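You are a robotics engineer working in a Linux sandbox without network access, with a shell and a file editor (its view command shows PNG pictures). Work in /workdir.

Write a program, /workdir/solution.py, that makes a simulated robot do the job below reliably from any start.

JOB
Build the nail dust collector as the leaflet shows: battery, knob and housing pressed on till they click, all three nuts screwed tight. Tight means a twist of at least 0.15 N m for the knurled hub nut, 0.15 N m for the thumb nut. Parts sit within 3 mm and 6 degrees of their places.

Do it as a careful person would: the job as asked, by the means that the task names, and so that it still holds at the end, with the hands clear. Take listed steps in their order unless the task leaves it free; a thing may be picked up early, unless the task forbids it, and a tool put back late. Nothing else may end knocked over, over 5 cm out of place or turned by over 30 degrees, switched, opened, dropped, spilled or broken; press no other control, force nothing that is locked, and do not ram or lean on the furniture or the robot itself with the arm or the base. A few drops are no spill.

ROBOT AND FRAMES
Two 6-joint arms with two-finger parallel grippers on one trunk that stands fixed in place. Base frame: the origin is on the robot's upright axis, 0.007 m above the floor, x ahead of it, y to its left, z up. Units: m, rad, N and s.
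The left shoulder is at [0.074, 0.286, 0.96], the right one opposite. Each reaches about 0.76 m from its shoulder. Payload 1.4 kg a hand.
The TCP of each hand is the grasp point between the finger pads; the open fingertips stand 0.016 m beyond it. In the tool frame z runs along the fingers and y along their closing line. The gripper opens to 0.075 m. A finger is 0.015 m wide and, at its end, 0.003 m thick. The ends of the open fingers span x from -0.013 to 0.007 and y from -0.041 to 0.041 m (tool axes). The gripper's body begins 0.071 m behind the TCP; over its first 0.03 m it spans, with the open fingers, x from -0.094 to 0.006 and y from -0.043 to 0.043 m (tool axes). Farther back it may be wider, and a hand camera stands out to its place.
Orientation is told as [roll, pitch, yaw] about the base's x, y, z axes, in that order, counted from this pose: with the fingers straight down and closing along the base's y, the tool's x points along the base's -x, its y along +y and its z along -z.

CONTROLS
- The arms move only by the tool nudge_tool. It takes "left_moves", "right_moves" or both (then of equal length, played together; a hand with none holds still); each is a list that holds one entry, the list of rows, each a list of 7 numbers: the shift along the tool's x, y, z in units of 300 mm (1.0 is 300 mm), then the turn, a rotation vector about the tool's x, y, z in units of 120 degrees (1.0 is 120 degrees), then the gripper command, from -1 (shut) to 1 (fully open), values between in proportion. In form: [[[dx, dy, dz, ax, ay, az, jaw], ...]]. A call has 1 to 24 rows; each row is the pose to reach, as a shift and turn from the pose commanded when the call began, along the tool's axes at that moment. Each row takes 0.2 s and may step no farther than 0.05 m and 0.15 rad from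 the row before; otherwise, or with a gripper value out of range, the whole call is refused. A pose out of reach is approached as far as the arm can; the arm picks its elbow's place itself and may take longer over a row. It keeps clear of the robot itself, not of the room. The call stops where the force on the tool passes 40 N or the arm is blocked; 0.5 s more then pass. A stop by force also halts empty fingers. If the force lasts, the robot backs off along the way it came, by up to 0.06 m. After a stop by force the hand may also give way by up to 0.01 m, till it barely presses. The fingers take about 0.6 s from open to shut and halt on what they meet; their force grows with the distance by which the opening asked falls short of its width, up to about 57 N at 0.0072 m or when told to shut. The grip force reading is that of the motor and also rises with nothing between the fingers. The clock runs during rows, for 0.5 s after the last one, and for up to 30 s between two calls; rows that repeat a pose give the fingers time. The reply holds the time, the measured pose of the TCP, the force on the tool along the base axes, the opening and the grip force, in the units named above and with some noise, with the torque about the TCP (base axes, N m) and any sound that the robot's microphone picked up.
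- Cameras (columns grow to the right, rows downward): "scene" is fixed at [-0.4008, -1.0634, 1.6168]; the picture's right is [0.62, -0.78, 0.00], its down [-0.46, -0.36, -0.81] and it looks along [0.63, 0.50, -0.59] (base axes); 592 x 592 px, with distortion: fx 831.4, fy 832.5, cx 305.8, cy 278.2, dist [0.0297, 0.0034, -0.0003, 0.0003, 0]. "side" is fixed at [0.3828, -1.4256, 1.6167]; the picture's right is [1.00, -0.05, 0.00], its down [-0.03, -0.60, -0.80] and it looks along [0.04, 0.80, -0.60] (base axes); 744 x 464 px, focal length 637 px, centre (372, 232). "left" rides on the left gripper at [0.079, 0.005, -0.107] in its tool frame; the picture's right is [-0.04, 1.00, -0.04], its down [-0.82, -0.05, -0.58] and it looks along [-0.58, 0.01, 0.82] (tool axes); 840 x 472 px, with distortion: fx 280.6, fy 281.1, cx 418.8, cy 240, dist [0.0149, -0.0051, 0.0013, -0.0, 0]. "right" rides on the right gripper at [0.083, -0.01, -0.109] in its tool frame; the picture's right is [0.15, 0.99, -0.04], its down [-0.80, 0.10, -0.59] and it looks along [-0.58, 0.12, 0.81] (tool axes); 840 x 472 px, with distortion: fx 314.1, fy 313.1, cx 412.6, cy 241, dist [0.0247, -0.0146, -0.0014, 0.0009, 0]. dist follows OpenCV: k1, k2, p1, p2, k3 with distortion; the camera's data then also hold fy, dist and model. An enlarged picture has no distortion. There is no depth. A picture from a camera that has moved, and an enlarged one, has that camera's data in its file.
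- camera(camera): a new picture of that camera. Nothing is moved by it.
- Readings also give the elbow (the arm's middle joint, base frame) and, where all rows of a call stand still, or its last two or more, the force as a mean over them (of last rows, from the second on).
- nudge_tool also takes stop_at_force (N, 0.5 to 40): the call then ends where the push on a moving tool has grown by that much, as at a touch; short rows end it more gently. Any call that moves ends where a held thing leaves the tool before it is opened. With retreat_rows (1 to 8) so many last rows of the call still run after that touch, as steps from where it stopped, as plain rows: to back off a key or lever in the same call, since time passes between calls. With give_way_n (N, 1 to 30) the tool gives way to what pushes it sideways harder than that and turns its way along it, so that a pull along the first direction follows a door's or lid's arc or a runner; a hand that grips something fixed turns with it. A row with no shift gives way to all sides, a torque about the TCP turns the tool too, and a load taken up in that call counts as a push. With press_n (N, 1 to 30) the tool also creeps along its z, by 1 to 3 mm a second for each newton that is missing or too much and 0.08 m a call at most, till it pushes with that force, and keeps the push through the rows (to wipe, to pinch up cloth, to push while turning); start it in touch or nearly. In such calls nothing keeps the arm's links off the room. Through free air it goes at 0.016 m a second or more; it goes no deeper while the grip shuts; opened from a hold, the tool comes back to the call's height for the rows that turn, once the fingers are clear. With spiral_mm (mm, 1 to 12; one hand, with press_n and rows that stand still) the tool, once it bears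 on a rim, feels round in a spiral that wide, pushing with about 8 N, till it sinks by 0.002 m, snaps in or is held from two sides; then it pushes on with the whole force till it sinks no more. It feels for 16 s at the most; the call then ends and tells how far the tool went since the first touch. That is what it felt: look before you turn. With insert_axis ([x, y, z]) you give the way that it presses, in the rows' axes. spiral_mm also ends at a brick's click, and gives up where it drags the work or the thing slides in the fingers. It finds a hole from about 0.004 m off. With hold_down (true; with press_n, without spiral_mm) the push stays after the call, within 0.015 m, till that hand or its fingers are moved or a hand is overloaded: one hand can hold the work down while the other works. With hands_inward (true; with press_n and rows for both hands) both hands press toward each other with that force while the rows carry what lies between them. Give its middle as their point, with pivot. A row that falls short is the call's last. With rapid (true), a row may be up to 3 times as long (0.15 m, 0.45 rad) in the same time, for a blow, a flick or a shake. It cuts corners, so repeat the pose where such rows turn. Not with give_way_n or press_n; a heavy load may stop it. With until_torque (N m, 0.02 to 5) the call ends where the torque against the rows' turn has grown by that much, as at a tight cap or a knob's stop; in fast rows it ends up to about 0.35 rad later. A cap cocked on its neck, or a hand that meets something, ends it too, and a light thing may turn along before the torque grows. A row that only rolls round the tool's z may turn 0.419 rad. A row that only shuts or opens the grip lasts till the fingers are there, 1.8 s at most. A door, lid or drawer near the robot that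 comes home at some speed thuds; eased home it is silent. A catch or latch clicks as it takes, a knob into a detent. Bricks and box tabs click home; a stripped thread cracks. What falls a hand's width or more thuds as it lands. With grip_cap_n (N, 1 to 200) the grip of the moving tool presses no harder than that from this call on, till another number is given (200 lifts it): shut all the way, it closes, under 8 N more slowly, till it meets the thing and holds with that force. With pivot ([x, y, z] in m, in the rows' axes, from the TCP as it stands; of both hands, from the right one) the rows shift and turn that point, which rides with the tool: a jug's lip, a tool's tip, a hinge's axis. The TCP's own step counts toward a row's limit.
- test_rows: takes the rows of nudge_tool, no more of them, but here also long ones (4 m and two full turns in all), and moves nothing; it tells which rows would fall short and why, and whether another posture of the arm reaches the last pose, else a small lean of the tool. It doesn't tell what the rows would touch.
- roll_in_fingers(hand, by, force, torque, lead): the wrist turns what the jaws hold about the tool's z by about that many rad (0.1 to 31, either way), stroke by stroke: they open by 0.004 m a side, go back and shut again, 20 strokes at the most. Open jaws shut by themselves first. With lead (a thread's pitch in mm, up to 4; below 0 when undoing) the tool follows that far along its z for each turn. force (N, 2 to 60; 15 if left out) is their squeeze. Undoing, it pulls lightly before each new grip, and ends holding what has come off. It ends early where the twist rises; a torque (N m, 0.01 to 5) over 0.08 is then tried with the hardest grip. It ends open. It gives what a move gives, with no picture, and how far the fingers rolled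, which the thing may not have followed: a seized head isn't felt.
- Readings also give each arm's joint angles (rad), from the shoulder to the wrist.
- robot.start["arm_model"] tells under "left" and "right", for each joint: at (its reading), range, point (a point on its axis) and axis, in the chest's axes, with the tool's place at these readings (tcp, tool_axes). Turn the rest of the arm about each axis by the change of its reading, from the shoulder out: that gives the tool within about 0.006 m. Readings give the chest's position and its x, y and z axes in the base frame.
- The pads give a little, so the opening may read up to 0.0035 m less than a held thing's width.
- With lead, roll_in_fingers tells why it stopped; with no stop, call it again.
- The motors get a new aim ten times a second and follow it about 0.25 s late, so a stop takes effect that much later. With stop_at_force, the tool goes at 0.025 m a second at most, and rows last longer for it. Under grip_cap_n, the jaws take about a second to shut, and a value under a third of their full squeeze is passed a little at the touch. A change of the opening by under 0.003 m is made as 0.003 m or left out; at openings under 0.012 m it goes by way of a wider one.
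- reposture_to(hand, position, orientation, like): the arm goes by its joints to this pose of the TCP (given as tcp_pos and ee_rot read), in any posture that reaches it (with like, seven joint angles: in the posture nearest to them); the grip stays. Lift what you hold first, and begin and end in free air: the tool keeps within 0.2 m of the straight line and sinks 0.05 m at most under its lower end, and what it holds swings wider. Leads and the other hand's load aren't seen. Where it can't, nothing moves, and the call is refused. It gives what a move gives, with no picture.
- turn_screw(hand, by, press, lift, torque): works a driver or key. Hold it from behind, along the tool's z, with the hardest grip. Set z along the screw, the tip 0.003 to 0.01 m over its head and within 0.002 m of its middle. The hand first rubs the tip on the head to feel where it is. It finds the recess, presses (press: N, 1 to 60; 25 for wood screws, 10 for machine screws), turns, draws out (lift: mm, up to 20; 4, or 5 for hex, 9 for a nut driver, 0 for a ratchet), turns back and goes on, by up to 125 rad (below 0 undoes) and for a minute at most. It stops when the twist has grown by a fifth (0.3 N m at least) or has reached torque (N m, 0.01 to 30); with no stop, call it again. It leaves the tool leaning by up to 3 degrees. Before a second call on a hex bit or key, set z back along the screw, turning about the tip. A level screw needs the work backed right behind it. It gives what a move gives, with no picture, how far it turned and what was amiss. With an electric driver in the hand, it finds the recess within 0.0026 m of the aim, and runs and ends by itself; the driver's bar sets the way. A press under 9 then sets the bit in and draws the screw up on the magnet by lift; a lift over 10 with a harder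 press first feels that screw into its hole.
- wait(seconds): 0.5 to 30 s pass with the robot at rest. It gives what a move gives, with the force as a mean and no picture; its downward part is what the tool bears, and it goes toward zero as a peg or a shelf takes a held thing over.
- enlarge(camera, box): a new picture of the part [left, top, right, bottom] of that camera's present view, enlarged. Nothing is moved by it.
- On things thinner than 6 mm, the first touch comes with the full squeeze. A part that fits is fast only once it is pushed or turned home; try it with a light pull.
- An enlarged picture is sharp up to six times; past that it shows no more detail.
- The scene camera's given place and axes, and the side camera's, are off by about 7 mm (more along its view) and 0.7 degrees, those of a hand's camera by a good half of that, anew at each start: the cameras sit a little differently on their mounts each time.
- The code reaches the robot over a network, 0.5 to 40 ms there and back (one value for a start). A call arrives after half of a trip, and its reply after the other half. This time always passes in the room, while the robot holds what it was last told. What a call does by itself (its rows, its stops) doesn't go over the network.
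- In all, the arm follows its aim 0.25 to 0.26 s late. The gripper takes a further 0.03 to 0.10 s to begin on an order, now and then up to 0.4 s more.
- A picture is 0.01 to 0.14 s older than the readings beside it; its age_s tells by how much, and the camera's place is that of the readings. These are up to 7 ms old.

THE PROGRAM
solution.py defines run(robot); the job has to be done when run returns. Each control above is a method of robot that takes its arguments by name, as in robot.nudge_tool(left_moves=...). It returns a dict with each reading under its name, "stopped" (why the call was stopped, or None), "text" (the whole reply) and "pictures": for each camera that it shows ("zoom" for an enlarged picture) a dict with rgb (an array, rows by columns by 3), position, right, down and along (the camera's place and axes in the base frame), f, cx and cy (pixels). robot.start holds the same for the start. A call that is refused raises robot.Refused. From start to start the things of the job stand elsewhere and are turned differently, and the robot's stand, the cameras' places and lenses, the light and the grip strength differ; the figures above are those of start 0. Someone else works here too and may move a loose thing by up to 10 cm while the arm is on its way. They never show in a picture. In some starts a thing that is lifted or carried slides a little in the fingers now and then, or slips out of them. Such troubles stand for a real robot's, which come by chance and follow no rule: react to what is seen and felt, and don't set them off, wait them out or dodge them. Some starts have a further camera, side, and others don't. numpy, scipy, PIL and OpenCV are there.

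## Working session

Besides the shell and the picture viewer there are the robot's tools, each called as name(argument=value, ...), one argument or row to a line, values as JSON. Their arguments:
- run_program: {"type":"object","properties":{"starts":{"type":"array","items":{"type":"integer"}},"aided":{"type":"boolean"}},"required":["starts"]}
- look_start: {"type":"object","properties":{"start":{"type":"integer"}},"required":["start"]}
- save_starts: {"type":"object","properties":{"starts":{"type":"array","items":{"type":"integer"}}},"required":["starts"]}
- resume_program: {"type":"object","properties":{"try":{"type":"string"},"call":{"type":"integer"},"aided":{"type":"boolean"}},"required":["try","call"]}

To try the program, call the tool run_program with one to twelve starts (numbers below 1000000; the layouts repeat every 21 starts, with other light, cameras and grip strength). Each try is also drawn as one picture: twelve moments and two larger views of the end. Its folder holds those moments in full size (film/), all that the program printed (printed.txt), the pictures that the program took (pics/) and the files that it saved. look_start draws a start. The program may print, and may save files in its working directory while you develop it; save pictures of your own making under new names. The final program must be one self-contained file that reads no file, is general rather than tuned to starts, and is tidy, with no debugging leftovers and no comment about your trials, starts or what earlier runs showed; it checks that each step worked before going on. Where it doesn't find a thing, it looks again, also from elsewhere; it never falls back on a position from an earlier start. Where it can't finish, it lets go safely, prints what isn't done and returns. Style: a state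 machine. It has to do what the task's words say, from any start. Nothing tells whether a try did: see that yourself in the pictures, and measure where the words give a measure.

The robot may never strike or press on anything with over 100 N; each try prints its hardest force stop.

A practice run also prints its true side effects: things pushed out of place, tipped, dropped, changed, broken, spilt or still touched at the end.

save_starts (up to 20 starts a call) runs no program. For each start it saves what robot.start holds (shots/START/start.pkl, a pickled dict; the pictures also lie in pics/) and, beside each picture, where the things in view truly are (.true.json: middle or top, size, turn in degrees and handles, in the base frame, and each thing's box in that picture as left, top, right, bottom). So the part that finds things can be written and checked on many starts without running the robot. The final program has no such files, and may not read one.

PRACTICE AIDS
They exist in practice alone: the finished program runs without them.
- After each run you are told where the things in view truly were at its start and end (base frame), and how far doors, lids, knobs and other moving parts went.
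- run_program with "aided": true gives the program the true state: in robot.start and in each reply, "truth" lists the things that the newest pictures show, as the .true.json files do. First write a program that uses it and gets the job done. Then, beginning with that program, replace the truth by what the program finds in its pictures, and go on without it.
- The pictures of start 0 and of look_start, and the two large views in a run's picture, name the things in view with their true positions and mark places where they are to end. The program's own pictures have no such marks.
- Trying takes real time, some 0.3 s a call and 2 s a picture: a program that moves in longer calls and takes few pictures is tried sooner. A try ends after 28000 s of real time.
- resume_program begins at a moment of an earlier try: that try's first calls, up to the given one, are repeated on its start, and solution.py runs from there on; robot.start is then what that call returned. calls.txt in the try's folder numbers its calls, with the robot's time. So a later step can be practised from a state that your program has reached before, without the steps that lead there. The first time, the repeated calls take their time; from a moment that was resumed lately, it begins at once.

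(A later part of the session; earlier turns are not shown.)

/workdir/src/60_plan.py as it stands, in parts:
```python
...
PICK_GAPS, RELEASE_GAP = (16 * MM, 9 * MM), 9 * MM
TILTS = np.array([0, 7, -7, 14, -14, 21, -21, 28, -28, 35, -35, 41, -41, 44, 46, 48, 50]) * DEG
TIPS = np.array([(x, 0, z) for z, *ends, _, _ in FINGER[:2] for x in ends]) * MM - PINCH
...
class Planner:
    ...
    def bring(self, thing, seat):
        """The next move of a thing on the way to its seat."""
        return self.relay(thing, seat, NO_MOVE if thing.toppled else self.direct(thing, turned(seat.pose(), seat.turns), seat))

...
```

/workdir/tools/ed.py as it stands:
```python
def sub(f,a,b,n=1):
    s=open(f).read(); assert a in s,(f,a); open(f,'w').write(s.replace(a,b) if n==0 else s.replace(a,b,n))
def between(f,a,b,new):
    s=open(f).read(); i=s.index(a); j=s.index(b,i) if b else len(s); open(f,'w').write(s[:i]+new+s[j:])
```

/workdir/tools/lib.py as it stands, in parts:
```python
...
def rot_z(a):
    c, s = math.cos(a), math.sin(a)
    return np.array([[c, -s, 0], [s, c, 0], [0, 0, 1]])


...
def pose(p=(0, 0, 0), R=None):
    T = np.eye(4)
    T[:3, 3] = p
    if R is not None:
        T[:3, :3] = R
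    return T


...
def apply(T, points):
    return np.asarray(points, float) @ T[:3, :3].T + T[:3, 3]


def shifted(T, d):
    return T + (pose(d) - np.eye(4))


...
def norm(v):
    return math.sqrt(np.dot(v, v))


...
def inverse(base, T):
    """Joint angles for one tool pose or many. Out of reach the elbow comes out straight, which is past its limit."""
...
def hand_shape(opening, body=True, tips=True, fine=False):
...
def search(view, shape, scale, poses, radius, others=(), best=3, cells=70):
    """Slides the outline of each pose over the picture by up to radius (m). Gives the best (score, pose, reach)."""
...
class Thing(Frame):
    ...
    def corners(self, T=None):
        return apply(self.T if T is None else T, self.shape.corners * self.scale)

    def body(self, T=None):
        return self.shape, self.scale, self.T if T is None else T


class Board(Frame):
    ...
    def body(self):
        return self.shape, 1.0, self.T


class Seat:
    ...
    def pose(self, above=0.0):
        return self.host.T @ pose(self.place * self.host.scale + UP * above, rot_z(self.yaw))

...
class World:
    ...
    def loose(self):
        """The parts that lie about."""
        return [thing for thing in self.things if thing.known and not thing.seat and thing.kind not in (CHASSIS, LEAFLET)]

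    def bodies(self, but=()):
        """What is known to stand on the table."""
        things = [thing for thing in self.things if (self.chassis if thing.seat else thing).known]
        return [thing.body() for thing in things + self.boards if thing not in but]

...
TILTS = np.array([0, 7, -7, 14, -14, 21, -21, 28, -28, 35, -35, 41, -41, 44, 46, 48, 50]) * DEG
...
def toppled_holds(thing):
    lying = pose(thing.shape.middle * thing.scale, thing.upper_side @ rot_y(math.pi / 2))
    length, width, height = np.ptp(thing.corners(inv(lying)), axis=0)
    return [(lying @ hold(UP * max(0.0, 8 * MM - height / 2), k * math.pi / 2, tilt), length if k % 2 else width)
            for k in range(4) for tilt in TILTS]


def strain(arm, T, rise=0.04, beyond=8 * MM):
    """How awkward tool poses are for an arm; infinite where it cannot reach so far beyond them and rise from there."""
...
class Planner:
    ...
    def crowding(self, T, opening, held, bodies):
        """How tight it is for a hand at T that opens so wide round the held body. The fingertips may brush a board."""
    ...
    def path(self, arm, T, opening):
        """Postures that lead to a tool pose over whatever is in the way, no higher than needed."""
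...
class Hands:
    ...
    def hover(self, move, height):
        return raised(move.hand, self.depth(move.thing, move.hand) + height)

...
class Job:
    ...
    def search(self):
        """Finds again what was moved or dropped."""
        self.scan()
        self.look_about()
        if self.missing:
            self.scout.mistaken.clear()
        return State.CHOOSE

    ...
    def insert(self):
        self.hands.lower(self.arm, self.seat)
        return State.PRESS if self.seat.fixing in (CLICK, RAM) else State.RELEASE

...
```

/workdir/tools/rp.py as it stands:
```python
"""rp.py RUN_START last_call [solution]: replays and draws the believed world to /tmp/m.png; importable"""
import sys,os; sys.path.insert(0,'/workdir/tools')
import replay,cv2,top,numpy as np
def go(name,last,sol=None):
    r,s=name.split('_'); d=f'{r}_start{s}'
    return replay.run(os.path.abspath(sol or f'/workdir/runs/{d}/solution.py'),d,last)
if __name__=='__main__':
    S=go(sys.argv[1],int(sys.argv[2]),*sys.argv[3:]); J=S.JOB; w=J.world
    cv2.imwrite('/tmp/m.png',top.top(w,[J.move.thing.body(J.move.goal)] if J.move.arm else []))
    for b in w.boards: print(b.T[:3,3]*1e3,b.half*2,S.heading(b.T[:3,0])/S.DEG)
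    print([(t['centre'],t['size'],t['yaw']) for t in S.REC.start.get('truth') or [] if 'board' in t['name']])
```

```bash
cd /workdir && export OMP_NUM_THREADS=1 && cat > /tmp/t2.py <<'E'
import sys; sys.path.insert(0,'/workdir/tools')
import rp, numpy as np
m=rp.go('023_192',77)
J=m.JOB; w=J.world; P=J.planner
np.set_printoptions(precision=2,suppress=True)
t=[t for t in w.loose() if t.kind is m.BATTERY][0]
print(t.middle*1e3,t.T[:3,:3])
arm=w.right
holds=m.toppled_holds(t); bodies=w.bodies([t])
for a in (0,-15,15,-30,30):
  X=m.pose(t.middle,m.rot_z(a*m.DEG))@m.shifted(t.T,-t.middle)
  for h,(G,wd) in enumerate(holds):
    T=X@G; st=float(m.strain(arm,T,beyond=.001))
    if st<1e9:
        o=round(wd*1e3+9); hs=m.hand_shape(o,tips=False)
        c=m.apply(T,hs.corners); k=c[:,0].argmin()
        if c[k,0]>0.14: print(a,h//17,round(m.TILTS[h%17]/m.DEG),round(wd*1e3),round(st,1),c[k]*1e3,hs.corners[k]*1e3,round(P.crowding(T,wd+.009,t.body(X),bodies),1))
E
python /tmp/t2.py 2>&1 | tail -70
```

```text
CHOOSE: no battery is in sight and in reach
stop at 78
quit
[ 214.33 -376.31  765.37] [[-0.35  0.9   0.25]
 [ 0.06 -0.24  0.97]
 [ 0.94  0.35  0.03]]
0 1 -35 41 0.8 [ 140.21 -382.6   909.1 ] [ 103.28  -20.   -111.93] inf
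0 1 -41 41 1.2 [ 155.02 -386.64  915.76] [ 103.28  -20.   -111.93] inf
0 2 -41 43 6.0 [ 140.61 -359.92  908.68] [ 103.28   20.   -111.93] inf
-15 1 -35 41 0.7 [ 141.11 -363.21  909.1 ] [ 103.28  -20.   -111.93] inf
-15 1 -41 41 1.2 [ 154.37 -370.93  915.76] [ 103.28  -20.   -111.93] inf
-15 2 -41 43 6.0 [ 147.36 -341.39  908.68] [ 103.28   20.   -111.93] inf
15 1 -35 41 0.8 [ 143.97 -361.59  910.37] [ 103.28   20.   -111.93] inf
15 1 -41 41 1.2 [ 159.32 -361.66  917.03] [ 103.28   20.   -111.93] inf
-30 1 -35 41 0.8 [ 146.99 -344.7   909.1 ] [ 103.28  -20.   -111.93] inf
-30 1 -41 41 1.2 [ 157.81 -355.6   915.76] [ 103.28  -20.   -111.93] inf
-30 2 -35 43 5.2 [ 147.2  -337.36  907.39] [ 103.28   20.   -111.93] inf
-30 2 -41 43 5.9 [ 158.68 -325.25  908.68] [ 103.28   20.   -111.93] inf
30 0 -41 43 6.5 [ 143.39 -402.91  908.55] [ 103.28  -20.   -111.93] inf
30 1 -35 41 0.8 [ 142.56 -380.31  910.37] [ 103.28   20.   -111.93] inf
30 1 -41 41 1.3 [ 157.41 -376.39  917.03] [ 103.28   20.   -111.93] inf
```

```bash
cd /workdir && export OMP_NUM_THREADS=1 && python - <<'E'
import sys; sys.path.insert(0,'tools')
from ed import *
sub('src/60_plan.py','41, -41, 44, 46, 48, 50])','41, -41, 44, 46, -46, 48, 50, -50])')
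E
cat > /tmp/t2.py <<'E'
import sys,time; sys.path.insert(0,'/workdir/tools')
import rp, numpy as np
m=rp.go('023_192',77)
J=m.JOB; w=J.world; P=J.planner
np.set_printoptions(precision=2,suppress=True)
m.TILTS=np.array([0, 7, -7, 14, -14, 21, -21, 28, -28, 35, -35, 41, -41, 44, 46, -46, 48, 50, -50])*m.DEG
t=[t for t in w.loose() if t.kind is m.BATTERY][0]
P.pick_gap=.016
t0=time.time();mv=P.bring(t,J.seat); print(time.time()-t0,mv.cost,mv.hand,mv.goal)
print(m.inverse(mv.arm.base,mv.hand))
for h in (0.06,0.02):
    print(len(P.path(mv.arm,J.hands.hover(mv,h),mv.width+.016)), m.inverse(mv.arm.base,J.hands.hover(mv,h)))
E
python /tmp/t2.py 2>&1 | tail -20; ./lg 023_206 0 3000 'SETBACK|STATE choose' | head -40
```

```text
CHOOSE: no battery is in sight and in reach
stop at 78
quit
1.066105842590332 25.887552978249182 [[-0.88  0.25 -0.41  0.22]
 [ 0.21  0.97  0.13 -0.38]
 [ 0.43  0.03 -0.9   0.78]
 [ 0.    0.    0.    1.  ]] [[ 0.   -0.26 -0.97  0.33]
 [-0.    0.97 -0.26 -0.26]
 [ 1.    0.    0.    0.77]
 [ 0.    0.    0.    1.  ]]
[-0.39  0.6   2.15  0.83  0.03 -0.14]
11 [-0.39  0.35  2.07  1.16  0.03 -0.14]
14 [-0.39  0.45  2.12  1.01  0.03 -0.14]
41 p35  STATE choose knob scale 0.948 cpu 18 real 90 
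74 p49  STATE choose battery scale 0.948 cpu 20 real 153 
100 p57  STATE choose battery scale 0.948 cpu 25 real 207 
111 p61  SETBACK carry the right arm was stopped: stopped in row 9 (right hand): the held thing left the tool; the commanded pose is now the measured one 
120 p66  STATE choose battery scale 0.948 cpu 31 real 246 
166 p86  STATE choose damper scale 0.950 cpu 35 real 320 
192 p97  STATE choose damper scale 0.950 cpu 37 real 354 
211 p103  STATE choose damper scale 0.951 cpu 38 real 394 
241 p115  STATE choose damper scale 0.951 cpu 40 real 437 
261 p121  STATE choose damper scale 0.951 cpu 42 real 476 
291 p133  STATE choose damper scale 0.950 cpu 44 real 519 
310 p139  STATE choose damper scale 0.950 cpu 46 real 551 
337 p151  SETBACK insert the damper has turned between the fingers 
340 p151  STATE choose damper scale 0.950 cpu 48 real 609 
349 p153  STATE choose damper scale 0.950 cpu 49 real 623 
360 p157  SETBACK insert the damper has slipped out of the fingers 
369 p162  STATE choose damper scale 0.950 cpu 53 real 651 
369 p162  SETBACK choose no damper is in sight and in reach 
373 p162  STATE choose damper scale 0.950 cpu 84 real 709 
373 p162  SETBACK choose no damper is in sight and in reach 
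377 p162  STATE choose damper scale 0.950 cpu 114 real 765 
377 p162  SETBACK choose no damper is in sight and in reach 
```

```bash
cd /workdir && ./lg 023_206 310 369 | cut -c1-200
```

```text
310 p139  sight l damper ok 0.92 sh 1.00 su 0 [-0.6 -1.1 -0.9 14. -8.3 -1.6] err [-9. 5.8 -2.3] tilt 1/0 
310 p139  STATE choose damper scale 0.950 cpu 46 real 551 
310 p139  STATE approach damper damper right cost 2.0 seat r 0.50 tilt 14 w 13 
311 p139  mv l 14 F [0.9 0.1 1.2] w 75.1 0.1 z 1.0501 
312 p139  mv r 18 F [-3.0 -3.5 -0.6] w 29.7 0.2 z 0.8432 
313 p139  mv r 3 F [2.5 1.4 0.4] w 29.7 0.1 z 0.8412 
314 p140  exam right damper ok 0.91 sh 1.00 [414.7 46.3 755.3] err [-5.2 4.9 -2.5] tilt 0/0 
315 p140  mv r 3 F [0.2 0.1 1.8] w 29.7 0.1 z 0.8068 
316 p141  sight r damper ok 0.90 sh 1.00 su 1 [-0.8 -0.7 0.2 0.2 7.5 16.5] err [-3.8 4.8 -2.5] tilt 0/0 
316 p141  STATE grasp damper 
317 p141  mv r 6 F [0.8 1.3 0.3] w 29.7 0.0 z 0.774 
318 p142  sight r damper ok 0.84 sh 1.00 su 3 [-0.2 0.3 -0.3 1.9 8.3 16.2] err [-3.5 5.1 -2.2] tilt 1/0 
319 p142  mv r 3 F [1.0 1.7 -0.1] w 29.7 0.1 z 0.7731 
320 p142  mv r 12 F [-0.1 1.2 -0.3] w 11.9 0.8 z 0.774 
321 p142  mv r 3 F [1.6 2.0 -0.7] w 11.3 2.6 z 0.8037 
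322 p143  sight r damper ok 0.75 sh 0.65 su 31 [1.6 -0.6 0.3 13.7 20.7 -3.9] err [-6.3 4.2 2.] tilt 2/1 
322 p143  STATE carry damper damper right cost 2.5 seat r 0.50 tilt 13 w 11 
323 p143  mv r 11 F [-0.5 -0.6 0.4] w 11.3 2.7 z 0.8185 
323 p143  STATE insert damper 
324 p144  sight r chassis ok 0.86 sh 0.26 su 0 [0.1 0.2 0. 0.4 0.3 -1.2] err [-0.9 6.3 -4.] tilt 0/0 
324 p144  sight r damper ok 0.76 sh 0.65 su 14 [0.3 0.1 -0.6 -0.4 9.1 0.3] err [-3.7 6. -0.9] tilt 1/2 
324 p144  held damper ok 0.42/0.76 err [-3.7 6. -0.9] tilt 1/2 
324 p144  fit [1.1 -0.8 42.4 2. 9.8 0.] lag [-0.1 0.5 -1.8] F [-0.5 -0.6 0.4] 
325 p144  mv r 4 F [0.2 -0.2 0.0] w 11.3 2.2 z 0.7992 
326 p145  sight r chassis ok 0.79 sh 0.27 su 0 [0.3 0.1 -0.1 0.8 0.6 -0.2] err [-0.9 6.3 -4.] tilt 0/0 
326 p145  sight r damper ok 0.79 sh 0.65 su 10 [0.2 0. -0.2 0.8 5.6 0.] err [-4.4 5.9 -1.1] tilt 1/1 
326 p145  held damper ok 0.37/0.79 err [-4.4 5.9 -1.1] tilt 1/1 
326 p145  fit [-2.7 0.1 23.1 0.7 11.3 0.1] lag [2.1 0.2 -0.8] F [0.2 -0.2 0.] 
327 p145  mv r 3 F [2.4 -0.2 -0.1] w 11.3 2.6 z 0.7989 
328 p146  sight r chassis ok 0.78 sh 0.27 su 0 [-0.2 -0.4 -0.1 1. -0.3 0.5] err [-0.9 6.3 -4.] tilt 0/0 
328 p146  sight r damper ok 0.79 sh 0.65 su 8 [0.2 0. -0.2 -0.3 18.3 0.3] err [-4.6 6.7 -1.3] tilt 1/1 
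328 p146  held damper ok 0.40/0.79 err [-4.6 6.7 -1.3] tilt 1/1 
328 p146  fit [-2.9 -0.1 23. 4. 23.9 0.1] lag [3.7 0.7 -0.1] F [2.4 -0.2 -0.1] 
329 p146  mv r 3 F [2.7 0.1 1.1] w 11.3 2.9 z 0.7984 
330 p147  sight r chassis ok 0.77 sh 0.27 su 0 [-0.2 0.3 -0.1 -0.1 -0.8 -0.7] err [-0.9 6.4 -4.] tilt 0/0 
330 p147  sight r damper ok 0.74 sh 0.66 su 7 [1.4 0. -0.6 -0.7 142.6 0.5] err [-4.1 6.6 -0.7] tilt 9/9 
330 p147  held damper ok 0.42/0.74 err [-4.1 6.6 -0.7] tilt 9/9 
330 p147  fit [-3.1 -0.1 22.6 21.4 154.3 0.7] lag [4.8 0.5 1.2] F [2.7 0.1 1.1] 
331 p147  mv r 4 F [1.2 0.3 -0.3] w 11.3 2.4 z 0.798 
332 p148  sight r chassis ok 0.87 sh 0.24 su 1 [-0.4 -0.6 -0.3 1.5 -0.3 0.9] err [-0.8 6.4 -3.9] tilt 0/0 
332 p148  sight r damper ok 0.71 sh 0.67 su 6 [0.4 0. -0.4 -1.4 42.3 1.3] err [-5.4 6.7 -1.7] tilt 3/2 
332 p148  held damper ok 0.36/0.71 err [-5.4 6.7 -1.7] tilt 3/2 
332 p148  fit [-3.9 -0. 22.5 7.8 45.4 0.2] lag [7.1 1. 3.] F [1.2 0.3 -0.3] 
333 p148  mv r 3 F [0.2 0.1 0.0] w 11.3 2.4 z 0.7978 
334 p149  sight r chassis ok 0.88 sh 0.24 su 2 [-0.7 -1. -0.1 2. -0.6 0.7] err [-0.7 6.4 -3.8] tilt 0/0 
334 p149  sight r damper NO 0.69 sh 0.69 su 7 [0. 0. 0. 0. 0. 0.] err [-4.9 6.6 -0.6] tilt 1/10 
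334 p149  held damper ok 0.50/0.71 err [-4.9 6.6 -0.6] tilt 1/10 
334 p149  fit [-2.2 -0.2 22.5 0.7 15.8 0.1] lag [8.5 1.7 4.2] F [0.2 0.1 0.] 
335 p149  mv r 3 F [0.8 0.3 0.4] w 11.3 3.2 z 0.7979 
336 p150  sight r chassis ok 0.86 sh 0.24 su 0 [0.1 0.3 -0.1 0.2 0.7 0.1] err [-0.6 6.5 -3.8] tilt 0/0 
336 p150  sight r damper NO 0.59 sh 0.71 su 9 [0. 0. 0. 0. 0. 0.] err [-3.5 6.6 -1.] tilt 0/16 
336 p150  held damper NO 0.37/0.71 err [-3.5 6.6 -1.] tilt 0/16 
337 p151  sight r chassis ok 0.84 sh 0.43 su 0 [-0.2 -0. 0.3 -0. -1.1 -1.8] err [-0.6 6.5 -3.8] tilt 0/0 
337 p151  sight r damper ok 0.65 sh 0.66 su 5 [2. 0. -1.1 -2. 221.5 2.6] err [-4.9 6.7 -0.9] tilt 13/16 
337 p151  held damper ok 0.37/0.65 err [-4.9 6.7 -0.9] tilt 13/16 
337 p151  fit [-3.4 0. 22.4 34.2 225.2 0.6] lag [8.9 1.4 5.5] F [0.8 0.3 0.4] 
337 p151  SETBACK insert the damper has turned between the fingers 
337 p151  STATE recover damper 
338 p151  mv r 0 F [0.2 0.5 0.1] w 11.3 2.4 z 0.7979 
339 p151  mv r 3 F [-1.2 -0.4 0.1] w 11.3 3.1 z 0.7971 
340 p151  mv r 5 F [-0.2 -0.4 -0.9] w 11.3 2.8 z 0.8307 
340 p151  STATE choose damper scale 0.950 cpu 48 real 609 
340 p151  STATE carry damper damper right cost 8.2 [385. -225.] r 0.51 tilt 27 w 11 
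341 p151  mv r 11 F [0.0 -0.5 2.5] w 11.3 1.9 z 0.7829 
341 p151  STATE set_down damper 
342 p152  sight r damper ok 0.71 sh 0.71 su 2 [-0.4 -0.1 1.3 0.6 12.2 -0.6] err [-4.1 2.8 -1.1] tilt 1/3 
342 p152  held damper ok 0.40/0.71 err [-4.1 2.8 -1.1] tilt 1/3 
343 p152  mv r 4 F [0.4 -0.2 0.5] w 11.3 2.5 z 0.7676 
344 p152  mv r 3 F [-2.1 -1.1 5.7] w 11.3 2.5 z 0.7613 
345 p152  mv r 2 F [0.0 -0.1 -0.4] w 11.3 2.4 z 0.7618 
346 p152  mv r 3 F [-0.2 -0.8 0.1] w 21.3 0.1 z 0.7624 
347 p152  mv r 3 F [-1.2 -0.6 -1.6] w 21.3 0.2 z 0.7822 
348 p152  mv r 1 F [-0.4 0.0 -1.7] w 21.3 0.1 z 0.7828 
349 p153  sight r damper ok 0.90 sh 1.00 su 0 [-2.1 0.9 2.7 -1.7 -9.5 0.4] err [0.2 3.7 -2.9] tilt 1/0 
349 p153  STATE choose damper scale 0.950 cpu 49 real 623 
349 p153  STATE approach damper damper right cost 2.0 seat r 0.34 tilt 14 w 13 
350 p153  mv r 7 F [-1.1 -0.4 -0.1] w 29.4 0.1 z 0.8308 
351 p154  exam right damper ok 0.93 sh 1.00 [387.9 -223.9 747.2] err [-1. 4. -4.3] tilt 0/0 
352 p154  mv r 4 F [0.5 -0.5 0.3] w 29.4 0.1 z 0.793 
353 p155  sight r damper ok 0.92 sh 1.00 su 1 [-0.2 0.4 0.2 0.1 9.4 -2.7] err [-0.4 4.6 -4.3] tilt 0/0 
353 p155  STATE grasp damper 
354 p155  mv r 5 F [0.1 -0.6 -0.2] w 29.4 0.1 z 0.7653 
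355 p156  sight r damper ok 0.90 sh 1.00 su 3 [-0.1 -1.1 -0.1 3.6 9. 9.4] err [0.2 4.2 -4.2] tilt 1/0 
356 p156  mv r 3 F [0.9 -0.5 0.6] w 29.4 0.1 z 0.7621 
357 p156  mv r 12 F [1.0 0.4 0.0] w 11.6 1.1 z 0.7622 
358 p156  mv r 3 F [0.8 -0.7 -1.3] w 11.6 1.8 z 0.7904 
359 p157  sight r damper ok 0.78 sh 0.62 su 3 [0.2 -0. -0. 6. 14.8 -1.5] err [-0.2 4.5 -3.3] tilt 2/1 
359 p157  STATE carry damper damper right cost 1.8 seat r 0.34 tilt 14 w 12 
360 p157  mv r 11 F [-1.9 -0.1 -0.9] w 11.3 0.2 z 0.8161 
360 p157  STATE insert damper 
360 p157  SETBACK insert the damper has slipped out of the fingers 
360 p157  STATE recover damper 
361 p157  mv r 0 F [-2.4 -0.9 0.0] w 11.3 0.1 z 0.8161 
362 p157  mv r 2 F [-1.4 -0.3 -0.5] w 11.3 0.1 z 0.8166 
363 p157  mv r 3 F [-2.7 -1.8 -0.4] w 20.3 0.1 z 0.818 
364 p157  mv r 9 F [-5.2 -1.6 -1.2] w 20.3 0.1 z 0.8889 
364 p157  STATE search damper 
369 p162  exam left damper ok 0.91 sh 1.00 [460.5 -236.7 723.5] err [-1. 5. -7.5] tilt 89/90 
369 p162  STATE choose damper scale 0.950 cpu 53 real 651 
369 p162  SETBACK choose no damper is in sight and in reach 
369 p162  STATE recover damper 
```

```bash
cd /workdir && cat > /tmp/dl.py <<'E'
import glob,re,numpy as np,sys
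np.set_printoptions(precision=1,suppress=True)
def arr(s): return np.array([float(x) for x in s.split()])
n=0
for f in sorted(sum([glob.glob(f'/workdir/runs/{r}_*/my.txt') for r in sys.argv[1:]],[])):
    L=[re.sub(r' +',' ',l.strip()) for l in open(f)]
    for i,l in enumerate(L):
        if 'STATE grasp damper' in l:
            seg=[]
            for x in L[i+1:]:
                if 'STATE' in x: break
                seg.append(x)
            k=[j for j,x in enumerate(seg) if re.search(r'mv . 12 ',x)]
            if not k: continue
            b=[x for x in seg[:k[0]] if 'sight' in x]; a=[x for x in seg[k[-1]:] if 'sight' in x]
            if not a or not b: continue
            try:
                e0=arr(re.search(r'err \[(.*?)\]',b[-1])[1]); e1=arr(re.search(r'err \[(.*?)\]',a[0])[1])
            except Exception: continue
            su=int(re.search(r'su (\d+)',a[0])[1]); ch=arr(re.search(r'su \d+ \[(.*?)\]',a[0])[1])[:3]
            n+=1
            if su>7 or np.linalg.norm(e1-e0)>2.5:
                print(f.split('/')[3],seg[k[-1]].split()[0],len(k),re.search(r'w (\S+ \S+)',seg[k[-1]])[1],'|',re.search(r'w (\S+ \S+)',seg[k[-1]+1])[1],'su',su,'change',ch,'true slide',ch-(e1-e0))
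print(n)
E
python /tmp/dl.py 020 021 022 023
```

```text
020_start127 [228 1 11.2 2.7 | 11.2 2.6 su 5 change [ 0.1 -0.1 -0.1] true slide [-1.4  1.6 -1.3]
020_start127 [460 1 11.6 2.7 | 11.6 2.4 su 9 change [-0.5 -0.2 -0.2] true slide [-0.3  0.2 -1.6]
020_start127 [494 1 8.8 6.4 | 8.8 6.9 su 8 change [3.2 0.9 1. ] true slide [ 3.1  3.3 -0.7]
020_start127 [534 1 11.2 2.9 | 11.2 3.0 su 18 change [ 3.7 -0.2  0.2] true slide [ 2.8  0.4 -0.7]
020_start127 [586 1 11.6 2.3 | 11.6 2.5 su 54 change [-7.8 -0.  -1.2] true slide [-8.4  5.6 -2.9]
020_start127 [623 1 11.6 3.6 | 11.6 3.7 su 8 change [-0.4 -0.1 -0.1] true slide [-0.9  1.7 -0.6]
020_start140 [272 1 12.3 2.4 | 12.3 2.8 su 14 change [-0.4  0.  -0. ] true slide [-1.3 -1.3 -0.7]
020_start140 [324 1 12.3 2.6 | 12.3 1.7 su 14 change [-0.6 -0.  -0.1] true slide [-0.4 -0.2 -1. ]
021_start149 [164 2 11.6 3.0 | 11.6 3.2 su 11 change [-0.7  0.1 -0.1] true slide [-0.3 -0.1 -1.5]
021_start150 [190 1 11.6 2.4 | 11.6 2.9 su 12 change [-0.4 -0.  -0.1] true slide [-0.1  0.2 -0.7]
021_start154 [220 2 11.2 1.1 | 11.2 1.3 su 8 change [-0.3 -0.1 -0.1] true slide [-0.8 -0.7 -0.8]
021_start154 [254 1 11.5 3.6 | 11.5 3.3 su 8 change [ 0.5  0.1 -0. ] true slide [ 1.6 -0.8 -0.3]
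021_start154 [340 1 11.5 3.6 | 11.5 3.4 su 11 change [-0.2  0.1 -0. ] true slide [-0.5  1.2 -0.7]
021_start155 [146 1 12.2 2.6 | 12.2 2.5 su 18 change [-0.1 -0.   0.4] true slide [ 0.4 -0.3 -0.3]
021_start155 [196 1 12.7 2.9 | 12.7 3.5 su 8 change [ 0.  0. -0.] true slide [ 0.9 -1.4 -0.7]
021_start156 [267 1 11.5 2.8 | 11.5 3.2 su 10 change [0.3 0.  0. ] true slide [0.8 0.7 0.5]
021_start156 [401 1 11.4 3.8 | 11.4 4.0 su 10 change [-0.6  0.  -0.1] true slide [-1.1  0.9 -0.3]
021_start156 [554 1 11.2 2.3 | 11.2 2.4 su 8 change [ 0.1  0.  -0. ] true slide [ 0.5 -0.6  0.1]
021_start158 [304 1 12.0 2.3 | 12.0 2.0 su 9 change [-0.7  0.1 -0.1] true slide [-1.8 -0.  -0.3]
021_start161 [183 3 12.2 2.5 | 12.2 2.7 su 10 change [-0.4  0.3  0.2] true slide [-0.4 -0.2 -0.3]
021_start161 [397 3 12.3 3.4 | 12.3 3.8 su 24 change [-0.7 -0.1 -0.1] true slide [-1.9 -0.2 -1.2]
021_start161 [433 4 12.5 4.2 | 12.5 3.8 su 9 change [-1.   0.1 -0.2] true slide [-0.9 -0.9 -0.8]
021_start162 [159 1 11.5 1.9 | 11.5 2.4 su 8 change [-0. -0. -0.] true slide [ 0.6  0.3 -1.1]
021_start162 [219 1 11.8 0.0 | 11.8 0.0 su 0 change [0. 0. 0.] true slide [  0.2  -2.5 -29.9]
021_start162 [241 1 11.8 0.0 | 11.8 0.0 su 1 change [0. 0. 0.] true slide [ -0.5   0.3 -29.1]
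021_start162 [263 1 11.8 0.0 | 11.8 0.0 su 1 change [0. 0. 0.] true slide [ -0.9  -1.3 -29.3]
021_start162 [285 1 11.8 0.1 | 11.8 0.0 su 0 change [0. 0. 0.] true slide [ -0.1  -0.8 -29.3]
021_start162 [307 1 11.8 0.1 | 11.8 0.1 su 0 change [0. 0. 0.] true slide [  0.8  -0.2 -29.8]
021_start164 [291 2 11.3 2.9 | 11.3 2.9 su 9 change [-0.1 -0.1 -0.1] true slide [-0.  -0.3 -0.5]
021_start164 [342 1 11.5 2.8 | 11.5 3.1 su 9 change [ 0.4 -0.1  0.1] true slide [-0.8 -1.6 -0.2]
021_start167 [150 1 12.5 4.4 | 12.5 4.2 su 10 change [-0.4 -0.  -0.1] true slide [-2.4  0.8  0.3]
021_start167 [180 2 12.4 3.5 | 12.4 4.0 su 9 change [-1.7 -0.  -0.3] true slide [-1.7  0.6 -0.7]
021_start167 [256 2 11.8 7.5 | 11.8 8.0 su 11 change [-0.8  0.2 -0.2] true slide [-1.8  1.4  0.2]
022_start172 [274 1 11.1 2.7 | 11.1 2.7 su 8 change [-0.2 -0.1 -0.1] true slide [-0.3 -0.2 -1.9]
022_start172 [304 2 11.6 3.7 | 11.6 3.9 su 10 change [0.2 0.1 0. ] true slide [ 0.  -0.8  0.3]
022_start172 [324 1 11.6 3.6 | 11.6 3.2 su 8 change [-0.7 -0.1 -0.2] true slide [-0.4 -1.  -1.8]
022_start173 [255 1 11.8 3.1 | 11.8 3.4 su 9 change [0.  0.3 0.1] true slide [-0.2 -0.5 -0.8]
022_start174 [184 1 11.3 2.5 | 11.3 2.7 su 10 change [-0.  -0.  -0.1] true slide [-0.1 -0.3 -0.2]
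022_start177 [304 1 11.3 3.4 | 11.3 3.3 su 11 change [-0.1  0.1 -0. ] true slide [-0.5 -0.1 -0.5]
022_start178 [319 4 13.6 10.4 | 13.6 9.6 su 23 change [0. 0. 0.] true slide [-5.1  7.2 -2.6]
022_start178 [401 1 11.9 3.0 | 11.9 2.5 su 9 change [-0.5  0.1 -0. ] true slide [-1.3 -0.6 -0.1]
022_start180 [243 1 12.0 3.5 | 12.0 3.7 su 9 change [0.3 0.  0. ] true slide [-0.5 -0.9 -1.5]
022_start181 [308 5 12.4 4.1 | 12.4 4.1 su 12 change [-1.  -0.3 -0.1] true slide [-0.2 -0.1  0.2]
022_start183 [250 3 12.0 3.1 | 12.0 2.9 su 9 change [ 0.1  0.  -0. ] true slide [-0.   1.5 -0.3]
022_start184 [202 1 12.2 4.0 | 12.2 3.3 su 8 change [-0.6 -0.   0.2] true slide [-1.1  1.9  1.1]
023_start190 [304 2 11.5 3.2 | 11.5 2.9 su 9 change [-0.3 -0.2 -0.1] true slide [ 0.1 -0.9 -0.4]
023_start191 [150 2 12.0 2.5 | 12.0 2.7 su 9 change [-0.7  0.1 -0.2] true slide [-0.7  0.5 -2. ]
023_start191 [186 1 12.0 1.6 | 11.4 1.5 su 18 change [ 1.1 -0.1  0. ] true slide [ 2.9 -0.1 -2.5]
023_start198 [294 1 11.4 3.7 | 11.4 3.2 su 8 change [-0.1  0.1 -0.1] true slide [ 0.4  0.4 -0.2]
023_start200 [259 1 12.2 3.1 | 12.2 3.2 su 11 change [-0.6 -0.  -0.1] true slide [-0.6  0.8 -0.8]
023_start203 [303 2 12.4 1.6 | 12.4 1.6 su 9 change [-1.6  0.  -0.2] true slide [-2.7 -0.3 -1.4]
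023_start206 [201 1 11.6 3.2 | 11.6 3.1 su 10 change [-0.   0.1 -0.1] true slide [-0.2  0.5 -1.3]
023_start206 [320 1 11.9 0.8 | 11.3 2.6 su 31 change [ 1.6 -0.6  0.3] true slide [ 4.4  0.3 -3.9]
023_start207 [248 1 11.9 4.0 | 11.9 3.7 su 10 change [ 0.  -0.1 -0. ] true slide [-0.2  0.6 -0.6]
023_start209 [149 1 12.2 3.9 | 12.2 2.9 su 8 change [-0.1 -0.1 -0.1] true slide [-0.9 -1.1 -0.7]
023_start209 [352 2 12.4 0.7 | 12.4 0.0 su 11 change [0. 0. 0.] true slide [ -0.4  -0.9 -27.4]
204
```

```bash
cd /workdir && cat exp/dev.py | head -60; cat /tmp/gf.py
```

```text
import pickle, sys, traceback, os, time as _time
np.set_printoptions(precision=1, suppress=True, linewidth=220)
START = int(os.getcwd().split('start')[-1].split('_')[0]) if 'start' in os.getcwd() else 0
class Recorder:
    def __init__(s, robot):
        s._r = robot; s.start = robot.start; s.Refused = robot.Refused; s.truth = robot.start.get('truth')
        s._f = open('log.pkl', 'wb'); s._save('start', {}, robot.start); s.n = 0; s.real = 0; s.pics = 0; s.t = 0; s.last = robot.start
        global REC, OUT, FITS; REC = s; OUT = open('my.txt', 'w'); FITS = open('fits.pkl', 'wb')
    def _save(s, name, kw, r):
        d = dict(r); d['pictures'] = {k: {a: b for a, b in v.items() if a != 'rgb'} for k, v in r['pictures'].items()}
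        pickle.dump((name, kw, d), s._f); s._f.flush()
    def __getattr__(s, name):
        def f(**kw):
            if os.path.exists('/workdir/STOP') or _time.time() - T0 > LIMIT: say('TIMEOUT'); raise Quit
            t = _time.time(); s.n += 1
            r = getattr(s._r, name)(**kw); s.real += _time.time() - t; s._save(name, kw, r); s.pics += len(r['pictures'])
            if r.get('truth'): s.truth = r['truth']
            if 'time' in r:
                s.t = r['time']; s.last = r
                extra = {k: v for k, v in r.items() if k not in s.start and k != 'truth' and not any(x in k for x in ('mean force', 'joints allow', 'stops so', 'stopped'))}
                h = 'left' if 'left_moves' in kw else 'right'; rows = kw.get(h + '_moves', [[]])[0]
                say('     mv', h[0], len(rows), 'F', r[h + '_contact_force'], 'M', r[h + '_ft_torque'], 'w', round(r[h + '_gripper_width'] * 1e3, 1), r[h + '_grip_force'], 'z', r[h + '_tcp_pos'][2])
                if r['stopped'] or extra: say('   CALL', name, '|', r['stopped'], extra)
            return r
        return f
class Quit(BaseException): pass
T0 = _time.time(); LIMIT = 9000
def say(*a):
    print(f'[{REC.n} p{REC.pics} {REC.t:.0f}s]', *a, file=OUT, flush=True)
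TRUE = {'collector chassis': CHASSIS, 'fan housing': HOUSING, 'pleated filter': FILTER, 'top grille': GRILLE, 'fan motor': MOTOR, 'impeller': IMPELLER, 'battery pack': BATTERY, 'speed knob': KNOB, 'fan damper': DAMPER, 'knurled hub nut': HUB_NUT, 'thumb nut': THUMB_NUT}
def truth_of(thing):
    c = [t for t in (REC.truth or []) if TRUE.get(t['name']) is thing.kind]
    return min(c, key=lambda t: norm(np.array(t['centre']) - thing.middle)) if c else None
def err(thing):
    t = truth_of(thing)
    return f"err {(thing.middle - t['centre']) * 1e3} tilt {lean(thing.T) / DEG:.0f}/{t['tilt']}" if t else f'tilt {lean(thing.T) / DEG:.0f}'
def wrapm(cls, name):
    def deco(g):
        f = getattr(cls, name); setattr(cls, name, lambda self, *a, **k: g(f, self, *a, **k))
    return deco
@wrapm(World, 'sight')
def _(f, self, camera, view, thing, *a):
    thing.fit = None; ref = camera.parent or camera; before = thing.seen_from(ref); ok = f(self, camera, view, thing, *a); F = thing.fit
    if F:
        say('    sight', camera.name[0], thing.name, 'ok' if ok else 'NO', '%.2f sh %.2f su %.0f' % (F.score, F.share, F.surprise), gap(thing.seen_from(ref), before) * 1e3, err(thing))
        pickle.dump((REC.pics, thing.name, thing.scale, F.T, F.score, ok), FITS); FITS.flush()
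    return ok
@wrapm(World, 'sight_load')
def _(f, self, arm, view, slip):
    ok = f(self, arm, view, slip); t = arm.load; say('    held', t.name, 'ok' if ok else 'NO', '%.2f/%.2f' % (t.still.score, t.score), err(t))
    pickle.dump((REC.pics, t.name, t.scale, t.seen_from(arm.camera), t.still.score, ok), FITS); return ok
@wrapm(Scout, 'examine')
def _(f, self, camera, thing, place, *a, **k):
    ok = f(self, camera, thing, place, *a, **k); F = self.fit
    say('    exam', camera.name, thing.name, 'ok' if ok else 'NO', F and '%.2f sh %.2f' % (F.score, F.share), place * 1e3, err(thing) if ok else '')
    if F: pickle.dump((REC.pics, thing.name, thing.scale, F.T, F.score, ok), FITS); FITS.flush()
    return ok
@wrapm(Hands, 'watch')
def _(f, self, arm, thing, landmarks=(), **k):
import glob,re,sys
for f in sorted(glob.glob('/workdir/runs/0[12][0-9]_start*/my.txt')):
    if f<'/workdir/runs/'+sys.argv[1] : continue
    out=None; line=[]
    for l in open(f):
        m=re.search(r'scale ([\d.]+)',l)
        if m: sc=float(m[1])
        if 'STATE approach' in l: dam=l.split(' cost')[0].split()[-2]=='damper'; side=l.split(' cost')[0].split()[-1][0]
        if 'STATE grasp' in l and dam: out=[]; n=l.split()[0][1:]
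        m=re.search(r' mv . (\d+) .* w ([\d.]+) ([\d.-]+) z',l)
        if m and out is not None and float(m[2])<14.5: out.append((float(m[2]),float(m[3])))
        if out is not None and ('STATE release' in l or 'SETBACK' in l or 'STATE choose' in l):
            if out: line.append('%s%s w%.1f/%.1f F%.1f,%.1f,%.1f%s'%(side,n,out[0][0],out[-1][0],out[0][1],out[len(out)//2][1],out[-1][1],'!' if 'SETBACK' in l else ''))
            out=None
    print(f[14:17],f[23:26],'d%.1f'%(sc*13.94),' | '.join(line))
```

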